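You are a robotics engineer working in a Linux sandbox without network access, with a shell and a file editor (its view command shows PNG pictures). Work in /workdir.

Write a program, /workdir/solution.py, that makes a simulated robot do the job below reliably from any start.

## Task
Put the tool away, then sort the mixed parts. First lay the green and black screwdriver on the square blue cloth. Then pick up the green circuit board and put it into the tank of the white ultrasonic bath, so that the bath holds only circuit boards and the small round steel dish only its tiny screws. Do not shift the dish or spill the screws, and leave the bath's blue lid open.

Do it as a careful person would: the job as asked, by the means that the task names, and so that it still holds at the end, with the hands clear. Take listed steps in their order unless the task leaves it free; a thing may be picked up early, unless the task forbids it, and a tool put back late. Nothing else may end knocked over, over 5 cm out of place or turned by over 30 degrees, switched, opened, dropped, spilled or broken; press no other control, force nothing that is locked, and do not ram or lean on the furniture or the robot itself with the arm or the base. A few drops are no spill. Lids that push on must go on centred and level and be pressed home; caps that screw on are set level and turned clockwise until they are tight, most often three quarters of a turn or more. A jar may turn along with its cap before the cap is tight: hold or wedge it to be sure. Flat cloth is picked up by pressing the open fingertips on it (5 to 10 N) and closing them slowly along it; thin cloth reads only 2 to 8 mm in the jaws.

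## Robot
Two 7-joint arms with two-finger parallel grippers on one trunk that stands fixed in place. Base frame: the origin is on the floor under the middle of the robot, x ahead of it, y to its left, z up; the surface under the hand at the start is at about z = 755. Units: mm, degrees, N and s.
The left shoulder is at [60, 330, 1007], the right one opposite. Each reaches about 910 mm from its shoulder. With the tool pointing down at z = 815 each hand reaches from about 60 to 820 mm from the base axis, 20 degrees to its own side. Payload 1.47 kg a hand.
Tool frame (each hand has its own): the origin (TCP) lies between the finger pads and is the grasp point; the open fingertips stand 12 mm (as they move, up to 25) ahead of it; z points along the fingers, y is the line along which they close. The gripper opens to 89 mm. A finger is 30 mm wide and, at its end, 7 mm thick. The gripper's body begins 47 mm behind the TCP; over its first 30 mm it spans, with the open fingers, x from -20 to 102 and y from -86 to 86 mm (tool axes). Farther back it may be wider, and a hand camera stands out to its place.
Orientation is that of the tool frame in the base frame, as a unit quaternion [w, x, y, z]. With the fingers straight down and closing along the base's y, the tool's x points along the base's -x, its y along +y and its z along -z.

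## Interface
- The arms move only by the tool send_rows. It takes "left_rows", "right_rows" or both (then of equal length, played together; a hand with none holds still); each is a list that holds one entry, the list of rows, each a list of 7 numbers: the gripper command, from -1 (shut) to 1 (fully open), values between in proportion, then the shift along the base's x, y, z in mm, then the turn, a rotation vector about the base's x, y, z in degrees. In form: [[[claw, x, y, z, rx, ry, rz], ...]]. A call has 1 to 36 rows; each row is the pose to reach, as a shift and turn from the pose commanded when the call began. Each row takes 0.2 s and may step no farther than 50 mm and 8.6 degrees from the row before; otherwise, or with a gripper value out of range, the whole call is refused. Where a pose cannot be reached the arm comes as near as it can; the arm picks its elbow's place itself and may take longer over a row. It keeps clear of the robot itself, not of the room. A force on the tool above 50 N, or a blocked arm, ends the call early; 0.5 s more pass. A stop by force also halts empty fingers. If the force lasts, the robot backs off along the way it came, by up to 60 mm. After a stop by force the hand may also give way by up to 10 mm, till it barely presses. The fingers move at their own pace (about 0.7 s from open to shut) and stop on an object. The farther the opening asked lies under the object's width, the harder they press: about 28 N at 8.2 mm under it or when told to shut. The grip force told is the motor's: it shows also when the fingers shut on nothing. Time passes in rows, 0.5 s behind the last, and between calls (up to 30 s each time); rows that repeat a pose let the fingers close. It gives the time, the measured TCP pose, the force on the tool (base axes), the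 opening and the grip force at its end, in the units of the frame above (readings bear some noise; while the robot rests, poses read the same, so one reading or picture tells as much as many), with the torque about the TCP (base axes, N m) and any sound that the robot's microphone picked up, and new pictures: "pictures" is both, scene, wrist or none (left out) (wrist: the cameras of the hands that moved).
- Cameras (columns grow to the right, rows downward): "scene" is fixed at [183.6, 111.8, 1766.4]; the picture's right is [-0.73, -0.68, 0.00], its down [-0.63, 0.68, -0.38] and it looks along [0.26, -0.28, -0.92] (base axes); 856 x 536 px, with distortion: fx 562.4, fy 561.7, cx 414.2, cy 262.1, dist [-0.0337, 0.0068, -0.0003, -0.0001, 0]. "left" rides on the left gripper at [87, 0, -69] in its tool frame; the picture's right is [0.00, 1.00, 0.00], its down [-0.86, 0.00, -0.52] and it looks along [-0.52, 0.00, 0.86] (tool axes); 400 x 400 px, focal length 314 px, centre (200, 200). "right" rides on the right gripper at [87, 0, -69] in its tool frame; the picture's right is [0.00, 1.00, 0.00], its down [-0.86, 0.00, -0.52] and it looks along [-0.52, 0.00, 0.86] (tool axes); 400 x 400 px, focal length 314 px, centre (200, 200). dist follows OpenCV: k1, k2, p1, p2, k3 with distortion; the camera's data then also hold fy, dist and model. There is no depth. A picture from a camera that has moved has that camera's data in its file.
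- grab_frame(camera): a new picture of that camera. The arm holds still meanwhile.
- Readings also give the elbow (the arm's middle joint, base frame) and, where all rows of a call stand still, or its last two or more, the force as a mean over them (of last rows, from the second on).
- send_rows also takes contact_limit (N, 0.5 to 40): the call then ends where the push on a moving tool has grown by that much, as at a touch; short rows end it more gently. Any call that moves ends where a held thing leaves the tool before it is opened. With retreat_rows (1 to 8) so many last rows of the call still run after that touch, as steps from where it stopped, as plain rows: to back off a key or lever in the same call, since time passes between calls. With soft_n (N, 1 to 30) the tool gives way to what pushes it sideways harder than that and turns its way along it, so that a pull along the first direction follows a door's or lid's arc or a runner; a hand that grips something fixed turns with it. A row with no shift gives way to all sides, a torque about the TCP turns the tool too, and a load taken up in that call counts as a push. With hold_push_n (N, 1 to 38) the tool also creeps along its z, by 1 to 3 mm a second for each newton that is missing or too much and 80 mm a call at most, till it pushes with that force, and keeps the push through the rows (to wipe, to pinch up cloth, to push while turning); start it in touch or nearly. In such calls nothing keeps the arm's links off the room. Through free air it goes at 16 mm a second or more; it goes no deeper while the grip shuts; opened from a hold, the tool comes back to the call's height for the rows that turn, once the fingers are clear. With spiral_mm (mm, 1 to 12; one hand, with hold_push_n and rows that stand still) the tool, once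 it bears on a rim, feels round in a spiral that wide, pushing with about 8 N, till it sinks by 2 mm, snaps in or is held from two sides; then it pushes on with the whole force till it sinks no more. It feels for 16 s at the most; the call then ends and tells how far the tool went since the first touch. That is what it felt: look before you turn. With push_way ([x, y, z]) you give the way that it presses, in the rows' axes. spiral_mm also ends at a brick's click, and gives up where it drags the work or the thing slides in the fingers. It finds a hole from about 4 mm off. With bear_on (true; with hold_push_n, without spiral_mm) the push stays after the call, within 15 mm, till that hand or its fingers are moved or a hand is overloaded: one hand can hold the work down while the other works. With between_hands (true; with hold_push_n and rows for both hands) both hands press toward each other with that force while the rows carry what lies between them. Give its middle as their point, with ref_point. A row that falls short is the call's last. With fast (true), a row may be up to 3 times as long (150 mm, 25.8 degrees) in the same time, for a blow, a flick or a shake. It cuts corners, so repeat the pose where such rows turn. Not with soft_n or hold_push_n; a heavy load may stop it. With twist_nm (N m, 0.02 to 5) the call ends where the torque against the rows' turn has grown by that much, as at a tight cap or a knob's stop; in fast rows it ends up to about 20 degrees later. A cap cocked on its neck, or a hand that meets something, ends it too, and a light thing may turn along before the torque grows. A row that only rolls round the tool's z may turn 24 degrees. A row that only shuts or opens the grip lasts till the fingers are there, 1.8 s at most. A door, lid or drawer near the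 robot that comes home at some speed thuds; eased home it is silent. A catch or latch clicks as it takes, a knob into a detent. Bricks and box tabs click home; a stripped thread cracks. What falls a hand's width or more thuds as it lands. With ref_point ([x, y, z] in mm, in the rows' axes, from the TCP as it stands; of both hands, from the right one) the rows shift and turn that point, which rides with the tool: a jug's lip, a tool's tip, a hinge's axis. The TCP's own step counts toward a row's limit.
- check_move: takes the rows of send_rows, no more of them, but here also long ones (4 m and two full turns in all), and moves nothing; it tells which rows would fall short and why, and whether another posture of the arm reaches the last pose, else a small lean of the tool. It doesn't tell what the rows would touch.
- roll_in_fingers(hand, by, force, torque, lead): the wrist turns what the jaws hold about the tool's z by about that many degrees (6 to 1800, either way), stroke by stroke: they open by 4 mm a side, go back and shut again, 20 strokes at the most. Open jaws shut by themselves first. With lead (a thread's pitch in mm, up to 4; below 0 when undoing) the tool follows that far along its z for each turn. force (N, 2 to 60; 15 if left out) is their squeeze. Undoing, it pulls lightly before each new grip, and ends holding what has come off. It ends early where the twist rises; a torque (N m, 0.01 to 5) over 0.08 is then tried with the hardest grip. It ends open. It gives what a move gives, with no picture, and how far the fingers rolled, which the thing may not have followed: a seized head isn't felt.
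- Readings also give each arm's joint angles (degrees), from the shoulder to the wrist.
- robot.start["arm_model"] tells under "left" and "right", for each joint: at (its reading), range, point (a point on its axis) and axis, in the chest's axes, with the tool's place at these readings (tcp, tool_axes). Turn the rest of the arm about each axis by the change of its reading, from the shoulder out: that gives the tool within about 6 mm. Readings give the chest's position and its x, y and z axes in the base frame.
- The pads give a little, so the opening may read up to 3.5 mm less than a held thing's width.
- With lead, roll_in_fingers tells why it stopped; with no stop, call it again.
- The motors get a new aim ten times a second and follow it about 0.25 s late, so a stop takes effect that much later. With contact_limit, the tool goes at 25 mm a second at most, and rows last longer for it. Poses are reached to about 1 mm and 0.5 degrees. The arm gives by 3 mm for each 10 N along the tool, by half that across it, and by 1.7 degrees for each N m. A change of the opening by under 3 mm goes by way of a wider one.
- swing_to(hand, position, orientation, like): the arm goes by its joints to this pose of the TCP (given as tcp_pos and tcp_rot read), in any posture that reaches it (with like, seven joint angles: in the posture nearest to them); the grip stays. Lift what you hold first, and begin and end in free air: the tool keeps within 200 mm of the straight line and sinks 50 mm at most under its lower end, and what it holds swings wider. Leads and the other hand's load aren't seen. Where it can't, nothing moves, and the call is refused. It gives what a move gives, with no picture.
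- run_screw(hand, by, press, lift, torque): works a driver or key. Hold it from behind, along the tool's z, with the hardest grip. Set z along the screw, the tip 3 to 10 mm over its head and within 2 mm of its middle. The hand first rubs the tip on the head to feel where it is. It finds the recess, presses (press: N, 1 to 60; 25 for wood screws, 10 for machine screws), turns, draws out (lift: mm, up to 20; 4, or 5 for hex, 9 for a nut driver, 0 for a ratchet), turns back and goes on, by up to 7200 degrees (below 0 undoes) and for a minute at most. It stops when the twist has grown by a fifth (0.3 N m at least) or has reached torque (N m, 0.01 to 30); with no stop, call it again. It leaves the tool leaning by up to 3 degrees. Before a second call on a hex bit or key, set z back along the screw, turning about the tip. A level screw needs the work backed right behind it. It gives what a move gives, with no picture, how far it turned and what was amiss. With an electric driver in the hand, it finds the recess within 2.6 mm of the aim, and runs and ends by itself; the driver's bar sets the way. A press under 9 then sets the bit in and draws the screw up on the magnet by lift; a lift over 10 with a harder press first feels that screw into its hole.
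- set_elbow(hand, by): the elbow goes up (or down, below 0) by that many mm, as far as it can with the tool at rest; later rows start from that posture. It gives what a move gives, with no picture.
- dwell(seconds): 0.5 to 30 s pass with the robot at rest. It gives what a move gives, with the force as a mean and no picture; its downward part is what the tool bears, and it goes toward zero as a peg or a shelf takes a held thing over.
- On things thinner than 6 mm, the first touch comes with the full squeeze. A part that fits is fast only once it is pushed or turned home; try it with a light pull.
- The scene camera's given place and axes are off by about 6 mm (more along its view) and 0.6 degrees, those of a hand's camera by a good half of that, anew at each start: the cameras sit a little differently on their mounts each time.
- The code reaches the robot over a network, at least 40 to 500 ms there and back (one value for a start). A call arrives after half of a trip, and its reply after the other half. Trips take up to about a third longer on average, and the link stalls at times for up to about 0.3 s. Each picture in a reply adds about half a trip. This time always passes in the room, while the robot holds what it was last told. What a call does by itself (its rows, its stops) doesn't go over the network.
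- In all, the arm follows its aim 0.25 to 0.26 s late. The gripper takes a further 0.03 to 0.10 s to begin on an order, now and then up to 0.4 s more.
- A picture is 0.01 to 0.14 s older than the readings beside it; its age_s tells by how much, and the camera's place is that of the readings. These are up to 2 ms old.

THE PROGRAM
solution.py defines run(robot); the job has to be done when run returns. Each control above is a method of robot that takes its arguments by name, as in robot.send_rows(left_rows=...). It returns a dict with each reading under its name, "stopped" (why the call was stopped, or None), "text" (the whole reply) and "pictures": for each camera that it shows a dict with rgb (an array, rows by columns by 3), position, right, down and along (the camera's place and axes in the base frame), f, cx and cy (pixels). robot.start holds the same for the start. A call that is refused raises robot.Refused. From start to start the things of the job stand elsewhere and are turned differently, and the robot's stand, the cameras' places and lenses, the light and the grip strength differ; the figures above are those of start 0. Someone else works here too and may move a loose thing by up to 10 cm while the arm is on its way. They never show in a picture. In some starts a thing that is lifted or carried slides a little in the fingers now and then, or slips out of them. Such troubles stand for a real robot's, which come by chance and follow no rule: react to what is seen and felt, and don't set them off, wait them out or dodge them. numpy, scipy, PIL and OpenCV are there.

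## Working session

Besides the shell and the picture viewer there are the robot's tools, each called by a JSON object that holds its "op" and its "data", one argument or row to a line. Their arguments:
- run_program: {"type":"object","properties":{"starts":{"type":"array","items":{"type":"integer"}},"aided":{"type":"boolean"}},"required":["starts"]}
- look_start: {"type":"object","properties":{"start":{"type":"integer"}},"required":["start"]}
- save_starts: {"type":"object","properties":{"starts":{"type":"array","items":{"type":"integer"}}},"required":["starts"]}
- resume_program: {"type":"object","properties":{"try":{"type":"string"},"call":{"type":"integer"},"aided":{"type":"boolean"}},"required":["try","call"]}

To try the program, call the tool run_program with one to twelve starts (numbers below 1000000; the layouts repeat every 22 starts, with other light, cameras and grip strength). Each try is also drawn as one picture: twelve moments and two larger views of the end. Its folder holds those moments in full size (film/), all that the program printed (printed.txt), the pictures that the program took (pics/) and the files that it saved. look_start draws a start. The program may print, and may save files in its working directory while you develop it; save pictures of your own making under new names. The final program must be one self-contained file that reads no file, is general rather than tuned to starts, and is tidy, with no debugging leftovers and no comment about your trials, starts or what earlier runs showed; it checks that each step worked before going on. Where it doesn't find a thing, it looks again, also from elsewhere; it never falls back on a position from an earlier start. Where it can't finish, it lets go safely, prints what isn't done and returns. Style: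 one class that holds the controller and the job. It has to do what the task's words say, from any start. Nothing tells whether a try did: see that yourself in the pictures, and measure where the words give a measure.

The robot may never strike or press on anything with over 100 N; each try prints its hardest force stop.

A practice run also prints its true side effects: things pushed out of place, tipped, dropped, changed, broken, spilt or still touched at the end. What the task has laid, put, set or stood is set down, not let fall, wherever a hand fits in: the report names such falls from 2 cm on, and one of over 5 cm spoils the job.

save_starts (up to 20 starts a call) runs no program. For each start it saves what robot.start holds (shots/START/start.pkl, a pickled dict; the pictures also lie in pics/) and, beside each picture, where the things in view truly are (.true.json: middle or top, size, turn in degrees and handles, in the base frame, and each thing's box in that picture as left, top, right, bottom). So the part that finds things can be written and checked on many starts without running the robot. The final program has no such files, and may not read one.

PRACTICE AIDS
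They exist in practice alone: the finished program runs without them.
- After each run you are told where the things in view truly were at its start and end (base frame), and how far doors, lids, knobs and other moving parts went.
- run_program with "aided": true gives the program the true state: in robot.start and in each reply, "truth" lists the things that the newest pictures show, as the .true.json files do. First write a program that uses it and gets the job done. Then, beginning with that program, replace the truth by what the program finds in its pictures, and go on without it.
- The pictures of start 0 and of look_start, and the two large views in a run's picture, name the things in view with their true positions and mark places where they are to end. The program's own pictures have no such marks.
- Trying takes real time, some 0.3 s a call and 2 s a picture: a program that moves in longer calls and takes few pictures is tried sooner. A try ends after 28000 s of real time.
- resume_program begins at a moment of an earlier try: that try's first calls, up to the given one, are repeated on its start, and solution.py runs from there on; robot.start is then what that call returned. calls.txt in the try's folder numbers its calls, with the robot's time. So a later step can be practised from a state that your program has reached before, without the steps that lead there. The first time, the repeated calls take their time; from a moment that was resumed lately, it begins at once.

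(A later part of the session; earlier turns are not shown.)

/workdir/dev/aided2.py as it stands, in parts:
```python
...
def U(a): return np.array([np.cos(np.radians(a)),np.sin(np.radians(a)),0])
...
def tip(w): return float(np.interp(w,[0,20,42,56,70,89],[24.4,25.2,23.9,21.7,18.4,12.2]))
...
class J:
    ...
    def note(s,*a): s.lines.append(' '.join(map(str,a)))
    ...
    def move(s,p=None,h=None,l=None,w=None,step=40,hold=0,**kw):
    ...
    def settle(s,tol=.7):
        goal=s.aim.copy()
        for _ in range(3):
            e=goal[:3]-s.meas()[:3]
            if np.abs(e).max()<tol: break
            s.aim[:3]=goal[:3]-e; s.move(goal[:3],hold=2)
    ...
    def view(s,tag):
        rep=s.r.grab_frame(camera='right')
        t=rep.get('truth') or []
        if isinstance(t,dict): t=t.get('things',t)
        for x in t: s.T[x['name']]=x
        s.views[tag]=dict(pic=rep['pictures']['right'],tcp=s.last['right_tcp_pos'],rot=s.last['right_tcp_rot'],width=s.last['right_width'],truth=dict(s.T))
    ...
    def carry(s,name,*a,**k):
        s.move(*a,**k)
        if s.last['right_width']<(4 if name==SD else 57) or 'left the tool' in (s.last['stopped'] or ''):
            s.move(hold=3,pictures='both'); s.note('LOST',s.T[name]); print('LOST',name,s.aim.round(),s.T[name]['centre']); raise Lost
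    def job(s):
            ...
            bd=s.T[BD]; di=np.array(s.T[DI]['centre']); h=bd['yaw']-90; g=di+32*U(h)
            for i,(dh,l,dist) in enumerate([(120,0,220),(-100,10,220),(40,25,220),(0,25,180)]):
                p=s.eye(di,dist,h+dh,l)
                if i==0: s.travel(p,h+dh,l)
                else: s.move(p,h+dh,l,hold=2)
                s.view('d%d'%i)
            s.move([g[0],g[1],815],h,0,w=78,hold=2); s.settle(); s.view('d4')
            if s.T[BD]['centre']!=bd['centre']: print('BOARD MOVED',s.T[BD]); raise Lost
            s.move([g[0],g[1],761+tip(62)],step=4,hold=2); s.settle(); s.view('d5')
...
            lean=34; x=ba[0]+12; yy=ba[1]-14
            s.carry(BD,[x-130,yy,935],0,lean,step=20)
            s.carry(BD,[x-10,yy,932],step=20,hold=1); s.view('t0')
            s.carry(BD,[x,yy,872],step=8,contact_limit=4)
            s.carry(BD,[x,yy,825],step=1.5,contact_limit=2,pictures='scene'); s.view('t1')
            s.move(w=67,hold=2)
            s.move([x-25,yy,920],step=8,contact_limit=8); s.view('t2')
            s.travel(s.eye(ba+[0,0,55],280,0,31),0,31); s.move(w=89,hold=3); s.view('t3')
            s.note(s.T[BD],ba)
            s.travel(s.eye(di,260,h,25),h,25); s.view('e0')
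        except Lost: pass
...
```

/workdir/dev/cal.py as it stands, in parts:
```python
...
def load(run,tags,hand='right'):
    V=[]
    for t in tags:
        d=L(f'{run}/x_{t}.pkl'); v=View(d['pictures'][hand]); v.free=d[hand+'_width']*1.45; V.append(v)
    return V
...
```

{"op": "run_program", "data": {
  "starts": [67,68,74,77,79,80,81,84,85,87],
  "aided": true
}}

```text
start 67: the program ran to its end; ended at 142 s after 88 calls; force stops 0; side effects: none; picture: runs/015_start67/film.png
truly, at the start (base frame, mm): green precision screwdriver middle [442.0, -189.0, 761.0], turned 88.0 degrees; blue cleaning cloth middle [622.0, -107.0, 756.0]; green circuit board middle [482.0, 85.0, 772.0], turned 141.0 degrees; ultrasonic bath middle [800.0, -40.0, 810.0], turned -90.0 degrees; steel screw dish middle [480.0, 80.0, 763.0], turned 90.0 degrees; blue bottle cap middle [645.0, -235.0, 938.0], turned -90.0 degrees; test button middle [600.0, 190.0, 775.0], slid to -0.0 (shut 0.0, open 2.0); battery tester middle [620.0, 150.0, 782.0], turned -90.0 degrees; distilled water bottle middle [645.0, -235.0, 849.0], turned -90.0 degrees; yellow mask brush middle [563.0, -269.0, 758.0], turned -92.0 degrees; wireless charging pad middle [630.0, 300.0, 770.0], turned -90.0 degrees; heat switch middle [722.0, 124.0, 790.0], turned to -12.0 degrees (shut -12.0, open 12.0)
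truly, at the end (base frame, mm): green precision screwdriver middle [623.0, -107.0, 762.0], turned 135.0 degrees; blue cleaning cloth middle [622.0, -107.0, 756.0]; green circuit board middle [799.0, -53.0, 812.0], turned 93.0 degrees; ultrasonic bath middle [800.0, -40.0, 810.0], turned -90.0 degrees; steel screw dish middle [480.0, 80.0, 763.0], turned 90.0 degrees; test button middle [600.0, 190.0, 775.0], slid to -0.0 (shut 0.0, open 2.0); battery tester middle [620.0, 150.0, 782.0], turned -90.0 degrees; heat switch middle [722.0, 124.0, 790.0], turned to -12.0 degrees (shut -12.0, open 12.0); bath start button middle [732.0, -95.0, 809.0], slid to -0.0 (shut 0.0, open 2.0); blue bottle cap middle [645.0, -235.0, 938.0], turned -90.0 degrees; wireless charging pad middle [630.0, 300.0, 770.0], turned -90.0 degrees; distilled water bottle middle [645.0, -235.0, 849.0], turned -90.0 degrees; blue circuit board middle [800.0, -5.0, 810.0], turned 90.0 degrees; yellow mask brush middle [563.0, -269.0, 758.0], turned -92.0 degrees; screen warming plate middle [800.0, 190.0, 798.0], turned -90.0 degrees; solder mask tin middle [610.0, -330.0, 764.0], turned -90.0 degrees
truly, parts that move: test button slides from 0 (shut) to 2 (open) mm: -0 at the start, -0 to -0 on the way, -0 at the end; heat switch turns from -12 (shut) to 12 (open) degrees: -12 at the start, -12 to -12 on the way, -12 at the end; press lid turns from 0 (shut) to 110 (open) degrees: -4 at the start, -4 to -4 on the way, -4 at the end; uv start button slides from 0 (shut) to 2 (open) mm: -0 at the start, -0 to -0 on the way, -0 at the end; bath start button slides from 0 (shut) to 2 (open) mm: -0 at the start, -0 to -0 on the way, -0 at the end; bath lid turns from 0 (shut) to 105 (open) degrees: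 105 at the start, 105 to 105 on the way, 105 at the end; top bench pedestal drawer slides from 0 (shut) to 455 (open) mm: 0 at the start, 0 to 0 on the way, 0 at the end

start 68: the program ran to its end; ended at 161 s after 91 calls; force stops 0; side effects: none; picture: runs/015_start68/film.png
truly, at the start (base frame, mm): green precision screwdriver middle [437.0, -138.0, 761.0], turned 18.0 degrees; blue cleaning cloth middle [622.0, -57.0, 756.0]; green circuit board middle [482.0, 135.0, 772.0], turned 141.0 degrees; ultrasonic bath middle [800.0, 10.0, 810.0], turned -90.0 degrees; blue bottle cap middle [645.0, -185.0, 938.0], turned -90.0 degrees; steel screw dish middle [480.0, 130.0, 763.0], turned 90.0 degrees; distilled water bottle middle [645.0, -185.0, 849.0], turned -90.0 degrees; test button middle [600.0, 240.0, 775.0], slid to -0.0 (shut 0.0, open 2.0); yellow mask brush middle [563.0, -219.0, 758.0], turned -92.0 degrees; battery tester middle [620.0, 200.0, 782.0], turned -90.0 degrees
truly, at the end (base frame, mm): green precision screwdriver middle [621.0, -54.0, 762.0], turned -45.0 degrees; blue cleaning cloth middle [622.0, -57.0, 756.0]; green circuit board middle [800.0, -3.0, 812.0], turned 92.0 degrees; ultrasonic bath middle [800.0, 10.0, 810.0], turned -90.0 degrees; steel screw dish middle [480.0, 130.0, 763.0], turned 90.0 degrees; test button middle [600.0, 240.0, 775.0], slid to -0.0 (shut 0.0, open 2.0); battery tester middle [620.0, 200.0, 782.0], turned -90.0 degrees; heat switch middle [722.0, 174.0, 790.0], turned to -12.0 degrees (shut -12.0, open 12.0); bath start button middle [732.0, -45.0, 809.0], slid to -0.0 (shut 0.0, open 2.0); blue bottle cap middle [645.0, -185.0, 938.0], turned -90.0 degrees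; wireless charging pad middle [630.0, 350.0, 770.0], turned -90.0 degrees; distilled water bottle middle [645.0, -185.0, 849.0], turned -90.0 degrees; blue circuit board middle [800.0, 45.0, 810.0], turned 90.0 degrees; yellow mask brush middle [563.0, -219.0, 758.0], turned -92.0 degrees; screen warming plate middle [800.0, 240.0, 798.0], turned -90.0 degrees; solder mask tin middle [610.0, -280.0, 764.0], turned -90.0 degrees
truly, parts that move: test button slides from 0 (shut) to 2 (open) mm: -0 at the start, -0 to -0 on the way, -0 at the end; press lid turns from 0 (shut) to 110 (open) degrees: -4 at the start, -4 to -4 on the way, -4 at the end; uv start button slides from 0 (shut) to 2 (open) mm: -0 at the start, -0 to -0 on the way, -0 at the end; bath start button slides from 0 (shut) to 2 (open) mm: -0 at the start, -0 to -0 on the way, -0 at the end; bath lid turns from 0 (shut) to 105 (open) degrees: 105 at the start, 105 to 105 on the way, 105 at the end; heat switch turns from -12 (shut) to 12 (open) degrees: -12 at the start, -12 to -12 on the way, -12 at the end; top bench pedestal drawer slides from 0 (shut) to 455 (open) mm: 0 at the start, 0 to 0 on the way, 0 at the end

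start 74: the program ran to its end; ended at 163 s after 106 calls; force stops 0; side effects: none; picture: runs/015_start74/film.png
truly, at the start (base frame, mm): green precision screwdriver middle [377.0, -296.0, 761.0], turned -1.0 degrees; blue cleaning cloth middle [622.0, -107.0, 756.0]; green circuit board middle [482.0, 85.0, 772.0], turned 141.0 degrees; ultrasonic bath middle [800.0, -40.0, 810.0], turned -90.0 degrees; blue bottle cap middle [645.0, -235.0, 938.0], turned -90.0 degrees; steel screw dish middle [480.0, 80.0, 763.0], turned 90.0 degrees; distilled water bottle middle [645.0, -235.0, 849.0], turned -90.0 degrees; test button middle [600.0, 190.0, 775.0], slid to -0.0 (shut 0.0, open 2.0); yellow mask brush middle [563.0, -269.0, 758.0], turned -92.0 degrees; battery tester middle [620.0, 150.0, 782.0], turned -90.0 degrees; solder mask tin middle [610.0, -330.0, 764.0], turned -90.0 degrees
truly, at the end (base frame, mm): green precision screwdriver middle [624.0, -107.0, 762.0], turned -45.0 degrees; blue cleaning cloth middle [621.0, -107.0, 756.0]; green circuit board middle [799.0, -53.0, 812.0], turned 94.0 degrees; ultrasonic bath middle [800.0, -40.0, 810.0], turned -90.0 degrees; steel screw dish middle [480.0, 80.0, 763.0], turned 90.0 degrees; test button middle [600.0, 190.0, 775.0], slid to -0.0 (shut 0.0, open 2.0); battery tester middle [620.0, 150.0, 782.0], turned -90.0 degrees; heat switch middle [722.0, 124.0, 790.0], turned to -12.0 degrees (shut -12.0, open 12.0); blue bottle cap middle [645.0, -235.0, 938.0], turned -90.0 degrees; wireless charging pad middle [630.0, 300.0, 770.0], turned -90.0 degrees; distilled water bottle middle [645.0, -235.0, 849.0], turned -90.0 degrees; blue circuit board middle [800.0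, -5.0, 810.0], turned 90.0 degrees; yellow mask brush middle [563.0, -269.0, 758.0], turned -92.0 degrees; screen warming plate middle [800.0, 190.0, 798.0], turned -90.0 degrees; solder mask tin middle [610.0, -330.0, 764.0], turned -90.0 degrees; press lid middle [639.0, 465.0, 790.0], turned to -4.0 degrees (shut 0.0, open 110.0)
truly, parts that move: test button slides from 0 (shut) to 2 (open) mm: -0 at the start, -0 to -0 on the way, -0 at the end; press lid turns from 0 (shut) to 110 (open) degrees: -4 at the start, -4 to -4 on the way, -4 at the end; uv start button slides from 0 (shut) to 2 (open) mm: -0 at the start, -0 to -0 on the way, -0 at the end; bath lid turns from 0 (shut) to 105 (open) degrees: 105 at the start, 105 to 105 on the way, 105 at the end; bath start button slides from 0 (shut) to 2 (open) mm: -0 at the start, -0 to -0 on the way, -0 at the end; heat switch turns from -12 (shut) to 12 (open) degrees: -12 at the start, -12 to -12 on the way, -12 at the end; top bench pedestal drawer slides from 0 (shut) to 455 (open) mm: 0 at the start, 0 to 0 on the way, 0 at the end
LOST green precision screwdriver [ 438. -158.  811.  149.    0.] [412.0, -240.0, 761.0]

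start 77: the program ran to its end; ended at 133 s after 92 calls; force stops 0; side effects: none; picture: runs/015_start77/film.png
truly, at the start (base frame, mm): green precision screwdriver middle [358.0, -123.0, 761.0], turned 88.0 degrees; blue cleaning cloth middle [572.0, -57.0, 756.0]; green circuit board middle [432.0, 135.0, 772.0], turned 141.0 degrees; ultrasonic bath middle [750.0, 10.0, 810.0], turned -90.0 degrees; blue bottle cap middle [595.0, -185.0, 938.0], turned -90.0 degrees; steel screw dish middle [430.0, 130.0, 763.0], turned 90.0 degrees; distilled water bottle middle [595.0, -185.0, 849.0], turned -90.0 degrees; yellow mask brush middle [513.0, -219.0, 758.0], turned -92.0 degrees; test button middle [550.0, 240.0, 775.0], slid to -0.0 (shut 0.0, open 2.0); battery tester middle [570.0, 200.0, 782.0], turned -90.0 degrees; solder mask tin middle [560.0, -280.0, 764.0], turned -90.0 degrees
truly, at the end (base frame, mm): green precision screwdriver middle [573.0, -57.0, 762.0], turned 135.0 degrees; blue cleaning cloth middle [572.0, -57.0, 756.0]; green circuit board middle [761.0, -4.0, 812.0], turned 92.0 degrees; ultrasonic bath middle [750.0, 10.0, 810.0], turned -90.0 degrees; steel screw dish middle [430.0, 130.0, 763.0], turned 90.0 degrees; test button middle [550.0, 240.0, 775.0], slid to -0.0 (shut 0.0, open 2.0); battery tester middle [570.0, 200.0, 782.0], turned -90.0 degrees; heat switch middle [672.0, 174.0, 790.0], turned to -12.0 degrees (shut -12.0, open 12.0); bath start button middle [682.0, -45.0, 809.0], slid to -0.0 (shut 0.0, open 2.0); blue bottle cap middle [595.0, -185.0, 938.0], turned -90.0 degrees; wireless charging pad middle [580.0, 350.0, 770.0], turned -90.0 degrees; distilled water bottle middle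 [595.0, -185.0, 849.0], turned -90.0 degrees; blue circuit board middle [750.0, 45.0, 810.0], turned 90.0 degrees; yellow mask brush middle [513.0, -219.0, 758.0], turned -92.0 degrees; screen warming plate middle [750.0, 240.0, 798.0], turned -90.0 degrees; press lid middle [589.0, 515.0, 790.0], turned to -4.0 degrees (shut 0.0, open 110.0)
truly, parts that move: test button slides from 0 (shut) to 2 (open) mm: -0 at the start, -0 to -0 on the way, -0 at the end; press lid turns from 0 (shut) to 110 (open) degrees: -4 at the start, -4 to -4 on the way, -4 at the end; uv start button slides from 0 (shut) to 2 (open) mm: -0 at the start, -0 to -0 on the way, -0 at the end; bath start button slides from 0 (shut) to 2 (open) mm: -0 at the start, -0 to -0 on the way, -0 at the end; bath lid turns from 0 (shut) to 105 (open) degrees: 105 at the start, 105 to 105 on the way, 105 at the end; heat switch turns from -12 (shut) to 12 (open) degrees: -12 at the start, -12 to -12 on the way, -12 at the end; top bench pedestal drawer slides from 0 (shut) to 455 (open) mm: 0 at the start, 0 to 0 on the way, 0 at the end

start 79: the program ran to its end; ended at 130 s after 90 calls; force stops 0; side effects: none; picture: runs/015_start79/film.png
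truly, at the start (base frame, mm): green precision screwdriver middle [360.0, 111.0, 761.0], turned 129.0 degrees; blue cleaning cloth middle [622.0, -107.0, 756.0]; green circuit board middle [482.0, 85.0, 772.0], turned 141.0 degrees; ultrasonic bath middle [800.0, -40.0, 810.0], turned -90.0 degrees; blue bottle cap middle [645.0, -235.0, 938.0], turned -90.0 degrees; distilled water bottle middle [645.0, -235.0, 849.0], turned -90.0 degrees; steel screw dish middle [480.0, 80.0, 763.0], turned 90.0 degrees; yellow mask brush middle [563.0, -269.0, 758.0], turned -92.0 degrees
truly, at the end (base frame, mm): green precision screwdriver middle [622.0, -106.0, 762.0], turned 135.0 degrees; blue cleaning cloth middle [622.0, -107.0, 756.0]; green circuit board middle [800.0, -54.0, 812.0], turned 92.0 degrees; ultrasonic bath middle [800.0, -40.0, 810.0], turned -90.0 degrees; steel screw dish middle [480.0, 80.0, 763.0], turned 90.0 degrees; test button middle [600.0, 190.0, 775.0], slid to -0.0 (shut 0.0, open 2.0); battery tester middle [620.0, 150.0, 782.0], turned -90.0 degrees; heat switch middle [722.0, 124.0, 790.0], turned to -12.0 degrees (shut -12.0, open 12.0); bath start button middle [732.0, -95.0, 809.0], slid to -0.0 (shut 0.0, open 2.0); blue bottle cap middle [645.0, -235.0, 938.0], turned -90.0 degrees; wireless charging pad middle [630.0, 300.0, 770.0], turned -90.0 degrees; distilled water bottle middle [645.0, -235.0, 849.0], turned -90.0 degrees; blue circuit board middle [800.0, -5.0, 810.0], turned 90.0 degrees; yellow mask brush middle [563.0, -269.0, 758.0], turned -92.0 degrees; screen warming plate middle [800.0, 190.0, 798.0], turned -90.0 degrees; solder mask tin middle [610.0, -330.0, 764.0], turned -90.0 degrees
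truly, parts that move: press lid turns from 0 (shut) to 110 (open) degrees: -4 at the start, -4 to -4 on the way, -4 at the end; uv start button slides from 0 (shut) to 2 (open) mm: -0 at the start, -0 to -0 on the way, -0 at the end; bath start button slides from 0 (shut) to 2 (open) mm: -0 at the start, -0 to -0 on the way, -0 at the end; bath lid turns from 0 (shut) to 105 (open) degrees: 105 at the start, 105 to 105 on the way, 105 at the end; heat switch turns from -12 (shut) to 12 (open) degrees: -12 at the start, -12 to -12 on the way, -12 at the end; test button slides from 0 (shut) to 2 (open) mm: -0 at the start, -0 to -0 on the way, -0 at the end; top bench pedestal drawer slides from 0 (shut) to 455 (open) mm: 0 at the start, 0 to 0 on the way, 0 at the end

start 80: the program ran to its end; ended at 181 s after 91 calls; force stops 0; side effects: none; picture: runs/015_start80/film.png
truly, at the start (base frame, mm): green precision screwdriver middle [430.0, -318.0, 761.0], turned -47.0 degrees; blue cleaning cloth middle [622.0, -107.0, 756.0]; green circuit board middle [482.0, 85.0, 772.0], turned 141.0 degrees; ultrasonic bath middle [800.0, -40.0, 810.0], turned -90.0 degrees; blue bottle cap middle [645.0, -235.0, 938.0], turned -90.0 degrees; distilled water bottle middle [645.0, -235.0, 849.0], turned -90.0 degrees; steel screw dish middle [480.0, 80.0, 763.0], turned 90.0 degrees; yellow mask brush middle [563.0, -269.0, 758.0], turned -92.0 degrees; solder mask tin middle [610.0, -330.0, 764.0], turned -90.0 degrees; test button middle [600.0, 190.0, 775.0], slid to -0.0 (shut 0.0, open 2.0); battery tester middle [620.0, 150.0, 782.0], turned -90.0 degrees
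truly, at the end (base frame, mm): green precision screwdriver middle [621.0, -107.0, 762.0], turned -45.0 degrees; blue cleaning cloth middle [621.0, -108.0, 756.0]; green circuit board middle [796.0, -53.0, 812.0], turned 91.0 degrees; ultrasonic bath middle [800.0, -40.0, 810.0], turned -90.0 degrees; steel screw dish middle [480.0, 80.0, 763.0], turned 90.0 degrees; test button middle [600.0, 190.0, 775.0], slid to -0.0 (shut 0.0, open 2.0); battery tester middle [620.0, 150.0, 782.0], turned -90.0 degrees; heat switch middle [722.0, 124.0, 790.0], turned to -12.0 degrees (shut -12.0, open 12.0); bath start button middle [732.0, -95.0, 809.0], slid to -0.0 (shut 0.0, open 2.0); blue bottle cap middle [645.0, -235.0, 938.0], turned -90.0 degrees; wireless charging pad middle [630.0, 300.0, 770.0], turned -90.0 degrees; distilled water bottle middle [645.0, -235.0, 849.0], turned -90.0 degrees; blue circuit board middle [800.0, -5.0, 810.0], turned 90.0 degrees; yellow mask brush middle [563.0, -269.0, 758.0], turned -92.0 degrees; screen warming plate middle [800.0, 190.0, 798.0], turned -90.0 degrees; solder mask tin middle [610.0, -330.0, 764.0], turned -90.0 degrees
truly, parts that move: test button slides from 0 (shut) to 2 (open) mm: -0 at the start, -0 to -0 on the way, -0 at the end; press lid turns from 0 (shut) to 110 (open) degrees: -4 at the start, -4 to -4 on the way, -4 at the end; uv start button slides from 0 (shut) to 2 (open) mm: -0 at the start, -0 to -0 on the way, -0 at the end; bath start button slides from 0 (shut) to 2 (open) mm: -0 at the start, -0 to -0 on the way, -0 at the end; bath lid turns from 0 (shut) to 105 (open) degrees: 105 at the start, 105 to 105 on the way, 105 at the end; heat switch turns from -12 (shut) to 12 (open) degrees: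 -12 at the start, -12 to -12 on the way, -12 at the end; top bench pedestal drawer slides from 0 (shut) to 455 (open) mm: 0 at the start, 0 to 0 on the way, 0 at the end

start 81: the program ran to its end; ended at 134 s after 74 calls; force stops 0; side effects: green circuit board was let fall 2 cm into its place; picture: runs/015_start81/film.png
truly, at the start (base frame, mm): green precision screwdriver middle [301.0, -293.0, 761.0], turned 115.0 degrees; blue cleaning cloth middle [572.0, -157.0, 756.0]; green circuit board middle [432.0, 35.0, 772.0], turned 141.0 degrees; ultrasonic bath middle [750.0, -90.0, 810.0], turned -90.0 degrees; blue bottle cap middle [595.0, -285.0, 938.0], turned -90.0 degrees; distilled water bottle middle [595.0, -285.0, 849.0], turned -90.0 degrees; yellow mask brush middle [513.0, -319.0, 758.0], turned -92.0 degrees; solder mask tin middle [560.0, -380.0, 764.0], turned -90.0 degrees; steel screw dish middle [430.0, 30.0, 763.0], turned 90.0 degrees; test button middle [550.0, 140.0, 775.0], slid to -0.0 (shut 0.0, open 2.0)
truly, at the end (base frame, mm): green precision screwdriver middle [570.0, -161.0, 762.0], turned 135.0 degrees; blue cleaning cloth middle [568.0, -161.0, 756.0]; green circuit board middle [588.0, -67.0, 757.0], turned 88.0 degrees; ultrasonic bath middle [750.0, -90.0, 810.0], turned -90.0 degrees; bath start button middle [682.0, -145.0, 809.0], slid to -0.0 (shut 0.0, open 2.0); blue circuit board middle [750.0, -55.0, 810.0], turned 90.0 degrees; heat switch middle [672.0, 74.0, 790.0], turned to -12.0 degrees (shut -12.0, open 12.0); blue bottle cap middle [595.0, -285.0, 938.0], turned -90.0 degrees; distilled water bottle middle [595.0, -285.0, 849.0], turned -90.0 degrees; battery tester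 middle [570.0, 100.0, 782.0], turned -90.0 degrees; bath lid middle [835.0, -90.0, 934.0], turned to 105.0 degrees (shut 0.0, open 105.0); steel screw dish middle [430.0, 30.0, 763.0], turned 90.0 degrees; test button middle [550.0, 140.0, 775.0], slid to -0.0 (shut 0.0, open 2.0); screen warming plate middle [750.0, 140.0, 798.0], turned -90.0 degrees; yellow mask brush middle [513.0, -319.0, 758.0], turned -92.0 degrees; uv curing lamp middle [750.0, -320.0, 825.0], turned -90.0 degrees
truly, parts that move: test button slides from 0 (shut) to 2 (open) mm: -0 at the start, -0 to -0 on the way, -0 at the end; press lid turns from 0 (shut) to 110 (open) degrees: -4 at the start, -4 to -4 on the way, -4 at the end; bath start button slides from 0 (shut) to 2 (open) mm: -0 at the start, -0 to -0 on the way, -0 at the end; uv start button slides from 0 (shut) to 2 (open) mm: -0 at the start, -0 to -0 on the way, -0 at the end; bath lid turns from 0 (shut) to 105 (open) degrees: 105 at the start, 105 to 105 on the way, 105 at the end; heat switch turns from -12 (shut) to 12 (open) degrees: -12 at the start, -12 to -12 on the way, -12 at the end; top bench pedestal drawer slides from 0 (shut) to 455 (open) mm: 0 at the start, 0 to 0 on the way, 0 at the end
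LOST green circuit board [610. -87. 892.  -0.  23.] [588.0, -67.0, 757.0]

start 84: the program ran to its end; ended at 150 s after 89 calls; force stops 0; side effects: none; picture: runs/015_start84/film.png
truly, at the start (base frame, mm): green precision screwdriver middle [330.0, 63.0, 761.0], turned -50.0 degrees; blue cleaning cloth middle [572.0, -107.0, 756.0]; green circuit board middle [432.0, 85.0, 772.0], turned 141.0 degrees; ultrasonic bath middle [750.0, -40.0, 810.0], turned -90.0 degrees; blue bottle cap middle [595.0, -235.0, 938.0], turned -90.0 degrees; test button middle [550.0, 190.0, 775.0], slid to -0.0 (shut 0.0, open 2.0); wireless charging pad middle [580.0, 300.0, 770.0], turned -90.0 degrees; battery tester middle [570.0, 150.0, 782.0], turned -90.0 degrees; steel screw dish middle [430.0, 80.0, 763.0], turned 90.0 degrees; distilled water bottle middle [595.0, -235.0, 849.0], turned -90.0 degrees; heat switch middle [672.0, 124.0, 790.0], turned to -12.0 degrees (shut -12.0, open 12.0); yellow mask brush middle [513.0, -269.0, 758.0], turned -92.0 degrees; press lid middle [590.0, 465.0, 790.0], turned to -4.0 degrees (shut 0.0, open 110.0); bonding press middle [583.0, 465.0, 777.0], turned -90.0 degrees; screen warming plate middle [750.0, 190.0, 798.0], turned -90.0 degrees; bath start button middle [682.0, -95.0, 809.0], slid to -0.0 (shut 0.0, open 2.0)
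truly, at the end (base frame, mm): green precision screwdriver middle [573.0, -107.0, 762.0], turned -45.0 degrees; blue cleaning cloth middle [572.0, -107.0, 756.0]; green circuit board middle [747.0, -56.0, 812.0], turned 91.0 degrees; ultrasonic bath middle [750.0, -40.0, 810.0], turned -90.0 degrees; steel screw dish middle [430.0, 80.0, 763.0], turned 90.0 degrees; test button middle [550.0, 190.0, 775.0], slid to -0.0 (shut 0.0, open 2.0); battery tester middle [570.0, 150.0, 782.0], turned -90.0 degrees; heat switch middle [672.0, 124.0, 790.0], turned to -12.0 degrees (shut -12.0, open 12.0); bath start button middle [682.0, -95.0, 809.0], slid to -0.0 (shut 0.0, open 2.0); blue bottle cap middle [595.0, -235.0, 938.0], turned -90.0 degrees; wireless charging pad middle [580.0, 300.0, 770.0], turned -90.0 degrees; distilled water bottle middle [595.0, -235.0, 849.0], turned -90.0 degrees; blue circuit board middle [750.0, -5.0, 810.0], turned 90.0 degrees; yellow mask brush middle [513.0, -269.0, 758.0], turned -92.0 degrees; screen warming plate middle [750.0, 190.0, 798.0], turned -90.0 degrees; press lid middle [590.0, 465.0, 790.0], turned to -4.0 degrees (shut 0.0, open 110.0)
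truly, parts that move: test button slides from 0 (shut) to 2 (open) mm: -0 at the start, -0 to -0 on the way, -0 at the end; heat switch turns from -12 (shut) to 12 (open) degrees: -12 at the start, -12 to -12 on the way, -12 at the end; press lid turns from 0 (shut) to 110 (open) degrees: -4 at the start, -4 to -4 on the way, -4 at the end; bath start button slides from 0 (shut) to 2 (open) mm: -0 at the start, -0 to -0 on the way, -0 at the end; uv start button slides from 0 (shut) to 2 (open) mm: -0 at the start, -0 to -0 on the way, -0 at the end; bath lid turns from 0 (shut) to 105 (open) degrees: 105 at the start, 105 to 105 on the way, 105 at the end; top bench pedestal drawer slides from 0 (shut) to 455 (open) mm: 0 at the start, 0 to 0 on the way, 0 at the end

start 85: the program ran to its end; ended at 146 s after 92 calls; force stops 0; side effects: none; picture: runs/015_start85/film.png
truly, at the start (base frame, mm): green precision screwdriver middle [305.0, -25.0, 761.0], turned -160.0 degrees; blue cleaning cloth middle [572.0, -107.0, 756.0]; green circuit board middle [432.0, 85.0, 772.0], turned 141.0 degrees; ultrasonic bath middle [750.0, -40.0, 810.0], turned -90.0 degrees; blue bottle cap middle [595.0, -235.0, 938.0], turned -90.0 degrees; distilled water bottle middle [595.0, -235.0, 849.0], turned -90.0 degrees; yellow mask brush middle [513.0, -269.0, 758.0], turned -92.0 degrees; steel screw dish middle [430.0, 80.0, 763.0], turned 90.0 degrees
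truly, at the end (base frame, mm): green precision screwdriver middle [573.0, -107.0, 762.0], turned 135.0 degrees; blue cleaning cloth middle [572.0, -107.0, 756.0]; green circuit board middle [747.0, -54.0, 812.0], turned 92.0 degrees; ultrasonic bath middle [750.0, -40.0, 810.0], turned -90.0 degrees; steel screw dish middle [430.0, 80.0, 763.0], turned 90.0 degrees; test button middle [550.0, 190.0, 775.0], slid to -0.0 (shut 0.0, open 2.0); battery tester middle [570.0, 150.0, 782.0], turned -90.0 degrees; heat switch middle [672.0, 124.0, 790.0], turned to -12.0 degrees (shut -12.0, open 12.0); bath start button middle [682.0, -95.0, 809.0], slid to -0.0 (shut 0.0, open 2.0); blue bottle cap middle [595.0, -235.0, 938.0], turned -90.0 degrees; wireless charging pad middle [580.0, 300.0, 770.0], turned -90.0 degrees; distilled water bottle middle [595.0, -235.0, 849.0], turned -90.0 degrees; blue circuit board middle [750.0, -5.0, 810.0], turned 90.0 degrees; yellow mask brush middle [513.0, -269.0, 758.0], turned -92.0 degrees; screen warming plate middle [750.0, 190.0, 798.0], turned -90.0 degrees; press lid middle [589.0, 465.0, 790.0], turned to -4.0 degrees (shut 0.0, open 110.0)
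truly, parts that move: press lid turns from 0 (shut) to 110 (open) degrees: -4 at the start, -4 to -4 on the way, -4 at the end; uv start button slides from 0 (shut) to 2 (open) mm: -0 at the start, -0 to -0 on the way, -0 at the end; bath start button slides from 0 (shut) to 2 (open) mm: -0 at the start, -0 to -0 on the way, -0 at the end; bath lid turns from 0 (shut) to 105 (open) degrees: 105 at the start, 105 to 105 on the way, 105 at the end; heat switch turns from -12 (shut) to 12 (open) degrees: -12 at the start, -12 to -12 on the way, -12 at the end; test button slides from 0 (shut) to 2 (open) mm: -0 at the start, -0 to -0 on the way, -0 at the end; top bench pedestal drawer slides from 0 (shut) to 455 (open) mm: 0 at the start, 0 to 0 on the way, 0 at the end
moved 1

start 87: the program ran to its end; ended at 182 s after 93 calls; force stops 0; side effects: none; picture: runs/015_start87/film.png
truly, at the start (base frame, mm): green precision screwdriver middle [378.0, -351.0, 761.0], turned -160.0 degrees; blue cleaning cloth middle [572.0, -157.0, 756.0]; green circuit board middle [432.0, 35.0, 772.0], turned 141.0 degrees; ultrasonic bath middle [750.0, -90.0, 810.0], turned -90.0 degrees; blue bottle cap middle [595.0, -285.0, 938.0], turned -90.0 degrees; distilled water bottle middle [595.0, -285.0, 849.0], turned -90.0 degrees; steel screw dish middle [430.0, 30.0, 763.0], turned 90.0 degrees; yellow mask brush middle [513.0, -319.0, 758.0], turned -92.0 degrees; test button middle [550.0, 140.0, 775.0], slid to -0.0 (shut 0.0, open 2.0); battery tester middle [570.0, 100.0, 782.0], turned -90.0 degrees; solder mask tin middle [560.0, -380.0, 764.0], turned -90.0 degrees
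truly, at the end (base frame, mm): green precision screwdriver middle [573.0, -157.0, 762.0], turned 135.0 degrees; blue cleaning cloth middle [572.0, -157.0, 756.0]; green circuit board middle [747.0, -104.0, 812.0], turned 91.0 degrees; ultrasonic bath middle [750.0, -90.0, 810.0], turned -90.0 degrees; steel screw dish middle [429.0, 30.0, 763.0], turned 90.0 degrees; test button middle [550.0, 140.0, 775.0], slid to -0.0 (shut 0.0, open 2.0); battery tester middle [570.0, 100.0, 782.0], turned -90.0 degrees; heat switch middle [672.0, 74.0, 790.0], turned to -12.0 degrees (shut -12.0, open 12.0); bath start button middle [682.0, -145.0, 809.0], slid to -0.0 (shut 0.0, open 2.0); blue bottle cap middle [595.0, -285.0, 938.0], turned -90.0 degrees; wireless charging pad middle [580.0, 250.0, 770.0], turned -90.0 degrees; distilled water bottle middle [595.0, -285.0, 849.0], turned -90.0 degrees; blue circuit board middle [750.0, -55.0, 810.0], turned 90.0 degrees; yellow mask brush middle [513.0, -319.0, 758.0], turned -92.0 degrees; screen warming plate middle [750.0, 140.0, 798.0], turned -90.0 degrees; press lid middle [589.0, 415.0, 790.0], turned to -4.0 degrees (shut 0.0, open 110.0)
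truly, parts that move: test button slides from 0 (shut) to 2 (open) mm: -0 at the start, -0 to -0 on the way, -0 at the end; press lid turns from 0 (shut) to 110 (open) degrees: -4 at the start, -4 to -4 on the way, -4 at the end; bath start button slides from 0 (shut) to 2 (open) mm: -0 at the start, -0 to -0 on the way, -0 at the end; uv start button slides from 0 (shut) to 2 (open) mm: -0 at the start, -0 to -0 on the way, -0 at the end; bath lid turns from 0 (shut) to 105 (open) degrees: 105 at the start, 105 to 105 on the way, 105 at the end; heat switch turns from -12 (shut) to 12 (open) degrees: -12 at the start, -12 to -12 on the way, -12 at the end
moved 1
```

```bash
cd /workdir; tail -7 runs/015_start81/log.txt | cut -c1-210; python - <<'E'
import pickle,numpy as np,sys,glob
from scipy.spatial.transform import Rotation as R
for f in sorted(glob.glob('runs/01[45]_*/views.pkl')+['runs/008_start64/views.pkl']):
    V=pickle.load(open(f,'rb')); o=[f[5:16]]
    for k in V:
        if k in ('dh','t0','t1') or k[:2] in('sh','sc'):
            b=V[k]['truth']['green circuit board' if k[0]!='s' else 'green precision screwdriver']
            r=R.from_quat(np.roll(V[k]['rot'],-1)).inv().apply(np.array(b['centre'])-V[k]['tcp']).round().astype(int)
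            o+=[k,*r[[0,2]]]+([b['tilt']] if k[0]!='s' else [])
    print(*o)
E
```

```text
move   t=123.3 [450  55 781  51   0] err [ 0.5 -0.6  0.3 -0.1  0. ] q [ 55  30 -12 110   9  41 -13] w 61.8 F [0.4, -0.5, 0.8] 
move   t=125.0 [450  55 796  51   0] err [ 0.6 -0.7  0.8 -0.1  0. ] q [ 56  28 -12 110   8  43 -12] w 61.8 F [0.0, -0.2, -0.3] 
move   t=126.4 [450  55 804  51   0] err [ 1.3 -1.7 -0.4 -0.1  0. ] q [ 55  27 -12 109   8  44 -12] w 61.8 F [-0.4, -0.1, 0.4] 
move   t=129.3 [560 -50 804   0   0] err [-0.9  0.4  0.1 -0.1  0.1] q [ 49  33 -22 103  16  48  19] w 61.8 F [0.5, 0.5, -0.2] 
move   t=131.5 [ 632 -104  935    0   34] err [-22.2  17.  -42.8  -0.1 -11.3] q [ 59  21 -35 115   3  27  26] w 49.3 F [1.1, -0.6, 0.6] stopped in row 7 (right hand): the held thing left the tool; the comma
move   t=133.1 [610 -87 892   0  23] err [-1.5  0.5 -1.5  0.2 -0.1] q [ 59  21 -35 115   3  27  26] w 49.3 F [-0.5, 0.1, 0.2] 
LOST {'name': 'green circuit board', 'centre': [588.0, -67.0, 757.0], 'size': [62.0, 42.0, 3.0], 'yaw': 88.0, 'tilt': 2, 'foot_top_z': [755.0, 760.0]}
008_start64 sh0 -15 20 sc0 -11 20 dh -28 9 0
014_start66 sh0 14 20 sc0 14 19 dh -28 10 0 t0 -28 8 34 t1 -27 10 34
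014_start69 sh0 14 19 sc0 13 20 dh -27 13 9 t0 -27 13 43 t1 -26 13 45
014_start73 sh0 -14 20 sh1 13 19 sc1 15 19 dh -27 9 0 t0 -26 9 34 t1 -27 10 36
015_start67 sh0 14 20 sc0 14 20 dh -28 10 0 t0 -28 12 40 t1 -27 12 40
015_start68 sh0 -14 20 sc0 -11 20 dh -28 9 0 t0 -28 12 43 t1 -28 12 43
015_start74 sh0 -13 20 sh1 -14 20 sc1 -14 19 dh -27 10 0 t0 -28 11 39 t1 -28 13 43
015_start77 sh0 14 20 sc0 14 20 dh -27 18 19 t0 -27 17 53 t1 -28 18 53
015_start79 sh0 15 22 sc0 15 21 dh -28 9 0 t0 -28 13 44 t1 -27 12 44
015_start80 sh0 -14 20 sc0 -14 19 dh -27 9 0 t0 -28 9 34 t1 -28 9 34
015_start81 sh0 14 19 sc0 13 20 dh -27 22 31
015_start84 sh0 -14 21 sc0 -13 21 dh -28 8 0 t0 -28 8 34 t1 -27 9 34
015_start85 sh0 14 21 sc0 14 20 dh -29 9 0 t0 -28 10 36 t1 -28 11 36
015_start87 sh0 14 21 sc0 14 21 dh -27 8 0 t0 -27 9 34 t1 -27 9 34
```

```bash
cd /workdir; python - <<'E'
s=open('dev/aided2.py').read()
a=s.index("            s.move([g[0],g[1],761+tip(62)]"); b=s.index("            s.move(w=67,hold=2)")
s=s[:a]+'''            z=759+tip(62)
            s.move([g[0],g[1],z],step=4,hold=2); s.settle(); s.view('d5')
            s.carry(BD,w=50,hold=2); s.carry(BD,s.aim[:3]+[0,0,2.5],step=2); s.carry(BD,s.aim[:3]+18*U(h),step=4); s.carry(BD,s.aim[:3]-[0,0,2],step=1,hold=1); s.view('r0')
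            s.move(w=74,hold=3); s.view('r1'); s.note(s.T[BD],s.T[DI])
            s.move([g[0],g[1],z],step=4,hold=2); s.settle(); s.view('r2')
            s.carry(BD,w=50,hold=2); s.carry(BD,s.aim[:3]+[0,0,15],step=4); s.carry(BD,s.aim[:3]+[0,0,8],hold=2); s.view('dh')
            s.carry(BD,[ba[0]-190,ba[1]+40,804],0,step=20)
            lean=28; x=ba[0]+4; yy=ba[1]-6
            s.carry(BD,[x-130,yy,925],0,lean,step=20)
            s.carry(BD,[x-10,yy,920],step=20,hold=1); s.view('t0')
            s.carry(BD,[x,yy,865],step=8,contact_limit=4)
            s.carry(BD,[x,yy,825],step=1.5,contact_limit=2); s.view('t1')
            s.move(s.aim[:3]+[0,0,1.5])
'''+s[b:]
s=s.replace("s.move(w=67,hold=2)","s.move(w=66,hold=2)")
open('dev/aided2.py','w').write(s)
E
cp dev/aided2.py solution.py; cat > dev/rel.py <<'E'
import pickle,numpy as np,sys,glob
from scipy.spatial.transform import Rotation as R
for f in sorted(glob.glob('runs/%s_*/views.pkl'%sys.argv[1])):
    V=pickle.load(open(f,'rb')); o=[f[5:16]]
    for k in V:
        if k in ('dh','t0','t1','r0','r1','r2'):
            b=V[k]['truth']['green circuit board']
            r=R.from_quat(np.roll(V[k]['rot'],-1)).inv().apply(np.array(b['centre'])-V[k]['tcp']).round().astype(int)
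            o+=['|',k,*r[[0,2]],b['tilt']]
    print(*o, V.get('t1',{}).get('tcp'),b['foot_top_z'])
E
```

```text
(no output)
```

{"op": "run_program", "data": {
  "starts": [64,77,81],
  "aided": true
}}

```text
start 64: the program ran to its end; ended at 172 s after 112 calls; force stops 0; side effects: none; picture: runs/016_start64/film.png
truly, at the start (base frame, mm): green precision screwdriver middle [495.0, -130.0, 761.0], turned -80.0 degrees; blue cleaning cloth middle [622.0, -57.0, 756.0]; green circuit board middle [482.0, 135.0, 772.0], turned 141.0 degrees; ultrasonic bath middle [800.0, 10.0, 810.0], turned -90.0 degrees; steel screw dish middle [480.0, 130.0, 763.0], turned 90.0 degrees; blue bottle cap middle [645.0, -185.0, 938.0], turned -90.0 degrees; test button middle [600.0, 240.0, 775.0], slid to -0.0 (shut 0.0, open 2.0); battery tester middle [620.0, 200.0, 782.0], turned -90.0 degrees; distilled water bottle middle [645.0, -185.0, 849.0], turned -90.0 degrees
truly, at the end (base frame, mm): green precision screwdriver middle [623.0, -57.0, 762.0], turned -45.0 degrees; blue cleaning cloth middle [622.0, -57.0, 756.0]; green circuit board middle [804.0, 4.0, 812.0], turned 92.0 degrees; ultrasonic bath middle [800.0, 10.0, 810.0], turned -90.0 degrees; steel screw dish middle [480.0, 130.0, 763.0], turned 90.0 degrees; test button middle [600.0, 240.0, 775.0], slid to -0.0 (shut 0.0, open 2.0); battery tester middle [620.0, 200.0, 782.0], turned -90.0 degrees; heat switch middle [722.0, 174.0, 790.0], turned to -12.0 degrees (shut -12.0, open 12.0); bath start button middle [732.0, -45.0, 809.0], slid to -0.0 (shut 0.0, open 2.0); blue bottle cap middle [645.0, -185.0, 938.0], turned -90.0 degrees; wireless charging pad middle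 [630.0, 350.0, 770.0], turned -90.0 degrees; distilled water bottle middle [645.0, -185.0, 849.0], turned -90.0 degrees; blue circuit board middle [800.0, 45.0, 810.0], turned 90.0 degrees; yellow mask brush middle [563.0, -219.0, 758.0], turned -92.0 degrees; screen warming plate middle [800.0, 240.0, 798.0], turned -90.0 degrees; solder mask tin middle [610.0, -280.0, 764.0], turned -90.0 degrees
truly, parts that move: test button slides from 0 (shut) to 2 (open) mm: -0 at the start, -0 to -0 on the way, -0 at the end; press lid turns from 0 (shut) to 110 (open) degrees: -4 at the start, -4 to -4 on the way, -4 at the end; uv start button slides from 0 (shut) to 2 (open) mm: -0 at the start, -0 to -0 on the way, -0 at the end; bath start button slides from 0 (shut) to 2 (open) mm: -0 at the start, -0 to -0 on the way, -0 at the end; bath lid turns from 0 (shut) to 105 (open) degrees: 105 at the start, 105 to 105 on the way, 105 at the end; heat switch turns from -12 (shut) to 12 (open) degrees: -12 at the start, -12 to -12 on the way, -12 at the end; top bench pedestal drawer slides from 0 (shut) to 455 (open) mm: 0 at the start, 0 to 0 on the way, 0 at the end
LOST green precision screwdriver [ 493. -116.  781.  100.    0.] [517.0, -41.0, 761.0]

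start 77: the program ran to its end; ended at 145 s after 103 calls; force stops 0; side effects: none; picture: runs/016_start77/film.png
truly, at the start (base frame, mm): green precision screwdriver middle [358.0, -123.0, 761.0], turned 88.0 degrees; blue cleaning cloth middle [572.0, -57.0, 756.0]; green circuit board middle [432.0, 135.0, 772.0], turned 141.0 degrees; ultrasonic bath middle [750.0, 10.0, 810.0], turned -90.0 degrees; blue bottle cap middle [595.0, -185.0, 938.0], turned -90.0 degrees; steel screw dish middle [430.0, 130.0, 763.0], turned 90.0 degrees; distilled water bottle middle [595.0, -185.0, 849.0], turned -90.0 degrees; yellow mask brush middle [513.0, -219.0, 758.0], turned -92.0 degrees; test button middle [550.0, 240.0, 775.0], slid to -0.0 (shut 0.0, open 2.0); battery tester middle [570.0, 200.0, 782.0], turned -90.0 degrees; solder mask tin middle [560.0, -280.0, 764.0], turned -90.0 degrees
truly, at the end (base frame, mm): green precision screwdriver middle [574.0, -62.0, 762.0], turned 135.0 degrees; blue cleaning cloth middle [572.0, -57.0, 756.0]; green circuit board middle [750.0, 4.0, 812.0], turned 94.0 degrees; ultrasonic bath middle [750.0, 10.0, 810.0], turned -90.0 degrees; steel screw dish middle [430.0, 130.0, 763.0], turned 90.0 degrees; test button middle [550.0, 240.0, 775.0], slid to -0.0 (shut 0.0, open 2.0); battery tester middle [570.0, 200.0, 782.0], turned -90.0 degrees; heat switch middle [672.0, 174.0, 790.0], turned to -12.0 degrees (shut -12.0, open 12.0); bath start button middle [682.0, -45.0, 809.0], slid to -0.0 (shut 0.0, open 2.0); blue bottle cap middle [595.0, -185.0, 938.0], turned -90.0 degrees; wireless charging pad middle [580.0, 350.0, 770.0], turned -90.0 degrees; distilled water bottle middle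 [595.0, -185.0, 849.0], turned -90.0 degrees; blue circuit board middle [750.0, 45.0, 810.0], turned 90.0 degrees; yellow mask brush middle [513.0, -219.0, 758.0], turned -92.0 degrees; screen warming plate middle [750.0, 240.0, 798.0], turned -90.0 degrees; press lid middle [589.0, 515.0, 790.0], turned to -4.0 degrees (shut 0.0, open 110.0)
truly, parts that move: test button slides from 0 (shut) to 2 (open) mm: -0 at the start, -0 to -0 on the way, -0 at the end; press lid turns from 0 (shut) to 110 (open) degrees: -4 at the start, -4 to -4 on the way, -4 at the end; uv start button slides from 0 (shut) to 2 (open) mm: -0 at the start, -0 to -0 on the way, -0 at the end; bath start button slides from 0 (shut) to 2 (open) mm: -0 at the start, -0 to -0 on the way, -0 at the end; bath lid turns from 0 (shut) to 105 (open) degrees: 105 at the start, 105 to 105 on the way, 105 at the end; heat switch turns from -12 (shut) to 12 (open) degrees: -12 at the start, -12 to -12 on the way, -12 at the end; top bench pedestal drawer slides from 0 (shut) to 455 (open) mm: 0 at the start, 0 to 0 on the way, 0 at the end

start 81: the program ran to its end; ended at 174 s after 102 calls; force stops 0; side effects: none; picture: runs/016_start81/film.png
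truly, at the start (base frame, mm): green precision screwdriver middle [301.0, -293.0, 761.0], turned 115.0 degrees; blue cleaning cloth middle [572.0, -157.0, 756.0]; green circuit board middle [432.0, 35.0, 772.0], turned 141.0 degrees; ultrasonic bath middle [750.0, -90.0, 810.0], turned -90.0 degrees; blue bottle cap middle [595.0, -285.0, 938.0], turned -90.0 degrees; distilled water bottle middle [595.0, -285.0, 849.0], turned -90.0 degrees; yellow mask brush middle [513.0, -319.0, 758.0], turned -92.0 degrees; solder mask tin middle [560.0, -380.0, 764.0], turned -90.0 degrees; steel screw dish middle [430.0, 30.0, 763.0], turned 90.0 degrees; test button middle [550.0, 140.0, 775.0], slid to -0.0 (shut 0.0, open 2.0)
truly, at the end (base frame, mm): green precision screwdriver middle [572.0, -156.0, 762.0], turned 135.0 degrees; blue cleaning cloth middle [572.0, -157.0, 756.0]; green circuit board middle [750.0, -96.0, 812.0], turned 94.0 degrees; ultrasonic bath middle [750.0, -90.0, 810.0], turned -90.0 degrees; steel screw dish middle [430.0, 30.0, 763.0], turned 90.0 degrees; test button middle [550.0, 140.0, 775.0], slid to -0.0 (shut 0.0, open 2.0); battery tester middle [570.0, 100.0, 782.0], turned -90.0 degrees; heat switch middle [672.0, 74.0, 790.0], turned to -12.0 degrees (shut -12.0, open 12.0); bath start button middle [682.0, -145.0, 809.0], slid to -0.0 (shut 0.0, open 2.0); blue bottle cap middle [595.0, -285.0, 938.0], turned -90.0 degrees; wireless charging pad middle [580.0, 250.0, 770.0], turned -90.0 degrees; distilled water bottle middle [595.0, -285.0, 849.0], turned -90.0 degrees; blue circuit board middle [750.0, -55.0, 810.0], turned 90.0 degrees; yellow mask brush middle [513.0, -319.0, 758.0], turned -92.0 degrees; screen warming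 plate middle [750.0, 140.0, 798.0], turned -90.0 degrees; press lid middle [589.0, 415.0, 790.0], turned to -4.0 degrees (shut 0.0, open 110.0)
truly, parts that move: test button slides from 0 (shut) to 2 (open) mm: -0 at the start, -0 to -0 on the way, -0 at the end; press lid turns from 0 (shut) to 110 (open) degrees: -4 at the start, -4 to -4 on the way, -4 at the end; bath start button slides from 0 (shut) to 2 (open) mm: -0 at the start, -0 to -0 on the way, -0 at the end; uv start button slides from 0 (shut) to 2 (open) mm: -0 at the start, -0 to -0 on the way, -0 at the end; bath lid turns from 0 (shut) to 105 (open) degrees: 105 at the start, 105 to 105 on the way, 105 at the end; heat switch turns from -12 (shut) to 12 (open) degrees: -12 at the start, -12 to -12 on the way, -12 at the end; top bench pedestal drawer slides from 0 (shut) to 455 (open) mm: 0 at the start, 0 to 0 on the way, 0 at the end
```

```bash
cd /workdir; python dev/rel.py 016; tail -12 runs/016_start64/log.txt | cut -c1-190 | head -7
```

```text
016_start64 | r0 -28 8 0 | r1 -28 8 0 | r2 -9 7 0 | dh -10 7 2 | t0 -9 9 32 | t1 -10 10 35 [805.1, 4.4, 838.8] [811.0, 838.0]
016_start77 | r0 -27 7 0 | r1 -28 9 0 | r2 -10 8 0 | dh -10 8 1 | t0 -10 9 30 | t1 -9 9 30 [754.5, 4.1, 837.2] [813.0, 836.0]
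016_start81 | r0 -27 7 0 | r1 -26 7 0 | r2 -8 7 0 | dh -9 7 0 | t0 -8 7 28 | t1 -9 7 28 [754.3, -96.5, 837.3] [815.0, 838.0]
move   t=152.5 [804   4 825   0  28] err [ 1.1  0.4 13.8  0.3  0. ] q [ 37  73 -31  37  19  49  24] w 61.4 F [-0.9, 0.2, 0.7] stopped in row 20 (right hand): the force on the tool changed by
move   t=153.7 [805   4 840   0  28] err [ 0.  -0.1 -0.5  0.3  0. ] q [ 37  73 -31  37  19  49  24] w 61.4 F [0.0, 0.1, 0.0] 
move   t=155.6 [805   4 840   0  28] err [ 0.1  0.  -0.4  0.3  0. ] q [ 37  73 -31  37  19  49  24] w 65.7 F [-0.1, 0.4, -0.8] 
move   t=159.7 [779   4 920   0  28] err [-0.1 -1.1  1.7  0.2  0.1] q [ 43  58 -33  52  18  50  22] w 65.7 F [-0.5, 0.2, 0.1] 
move   t=161.6 [ 779    4 1040    0   28] err [ -1.8  -3.  -20.8   0.1   0.2] q [ 32  66 -25  16  11  73  26] w 65.7 F [0.8, -0.5, -0.2] 
swing  t=163.3 [ 734   10 1040    0   31] err [-0.3 -0.   0.   0.1  0.1] q [ 45  41 -24  61   1  53  29] w 65.7 F [-0.4, -0.1, 0.0] 
move   t=164.6 [ 734   10 1039    0   31] err [0.7 0.2 0.1 0.2 0.1] q [ 45  41 -24  61   1  53  29] w 65.7 F [-0.5, -0.5, 0.1] 
```

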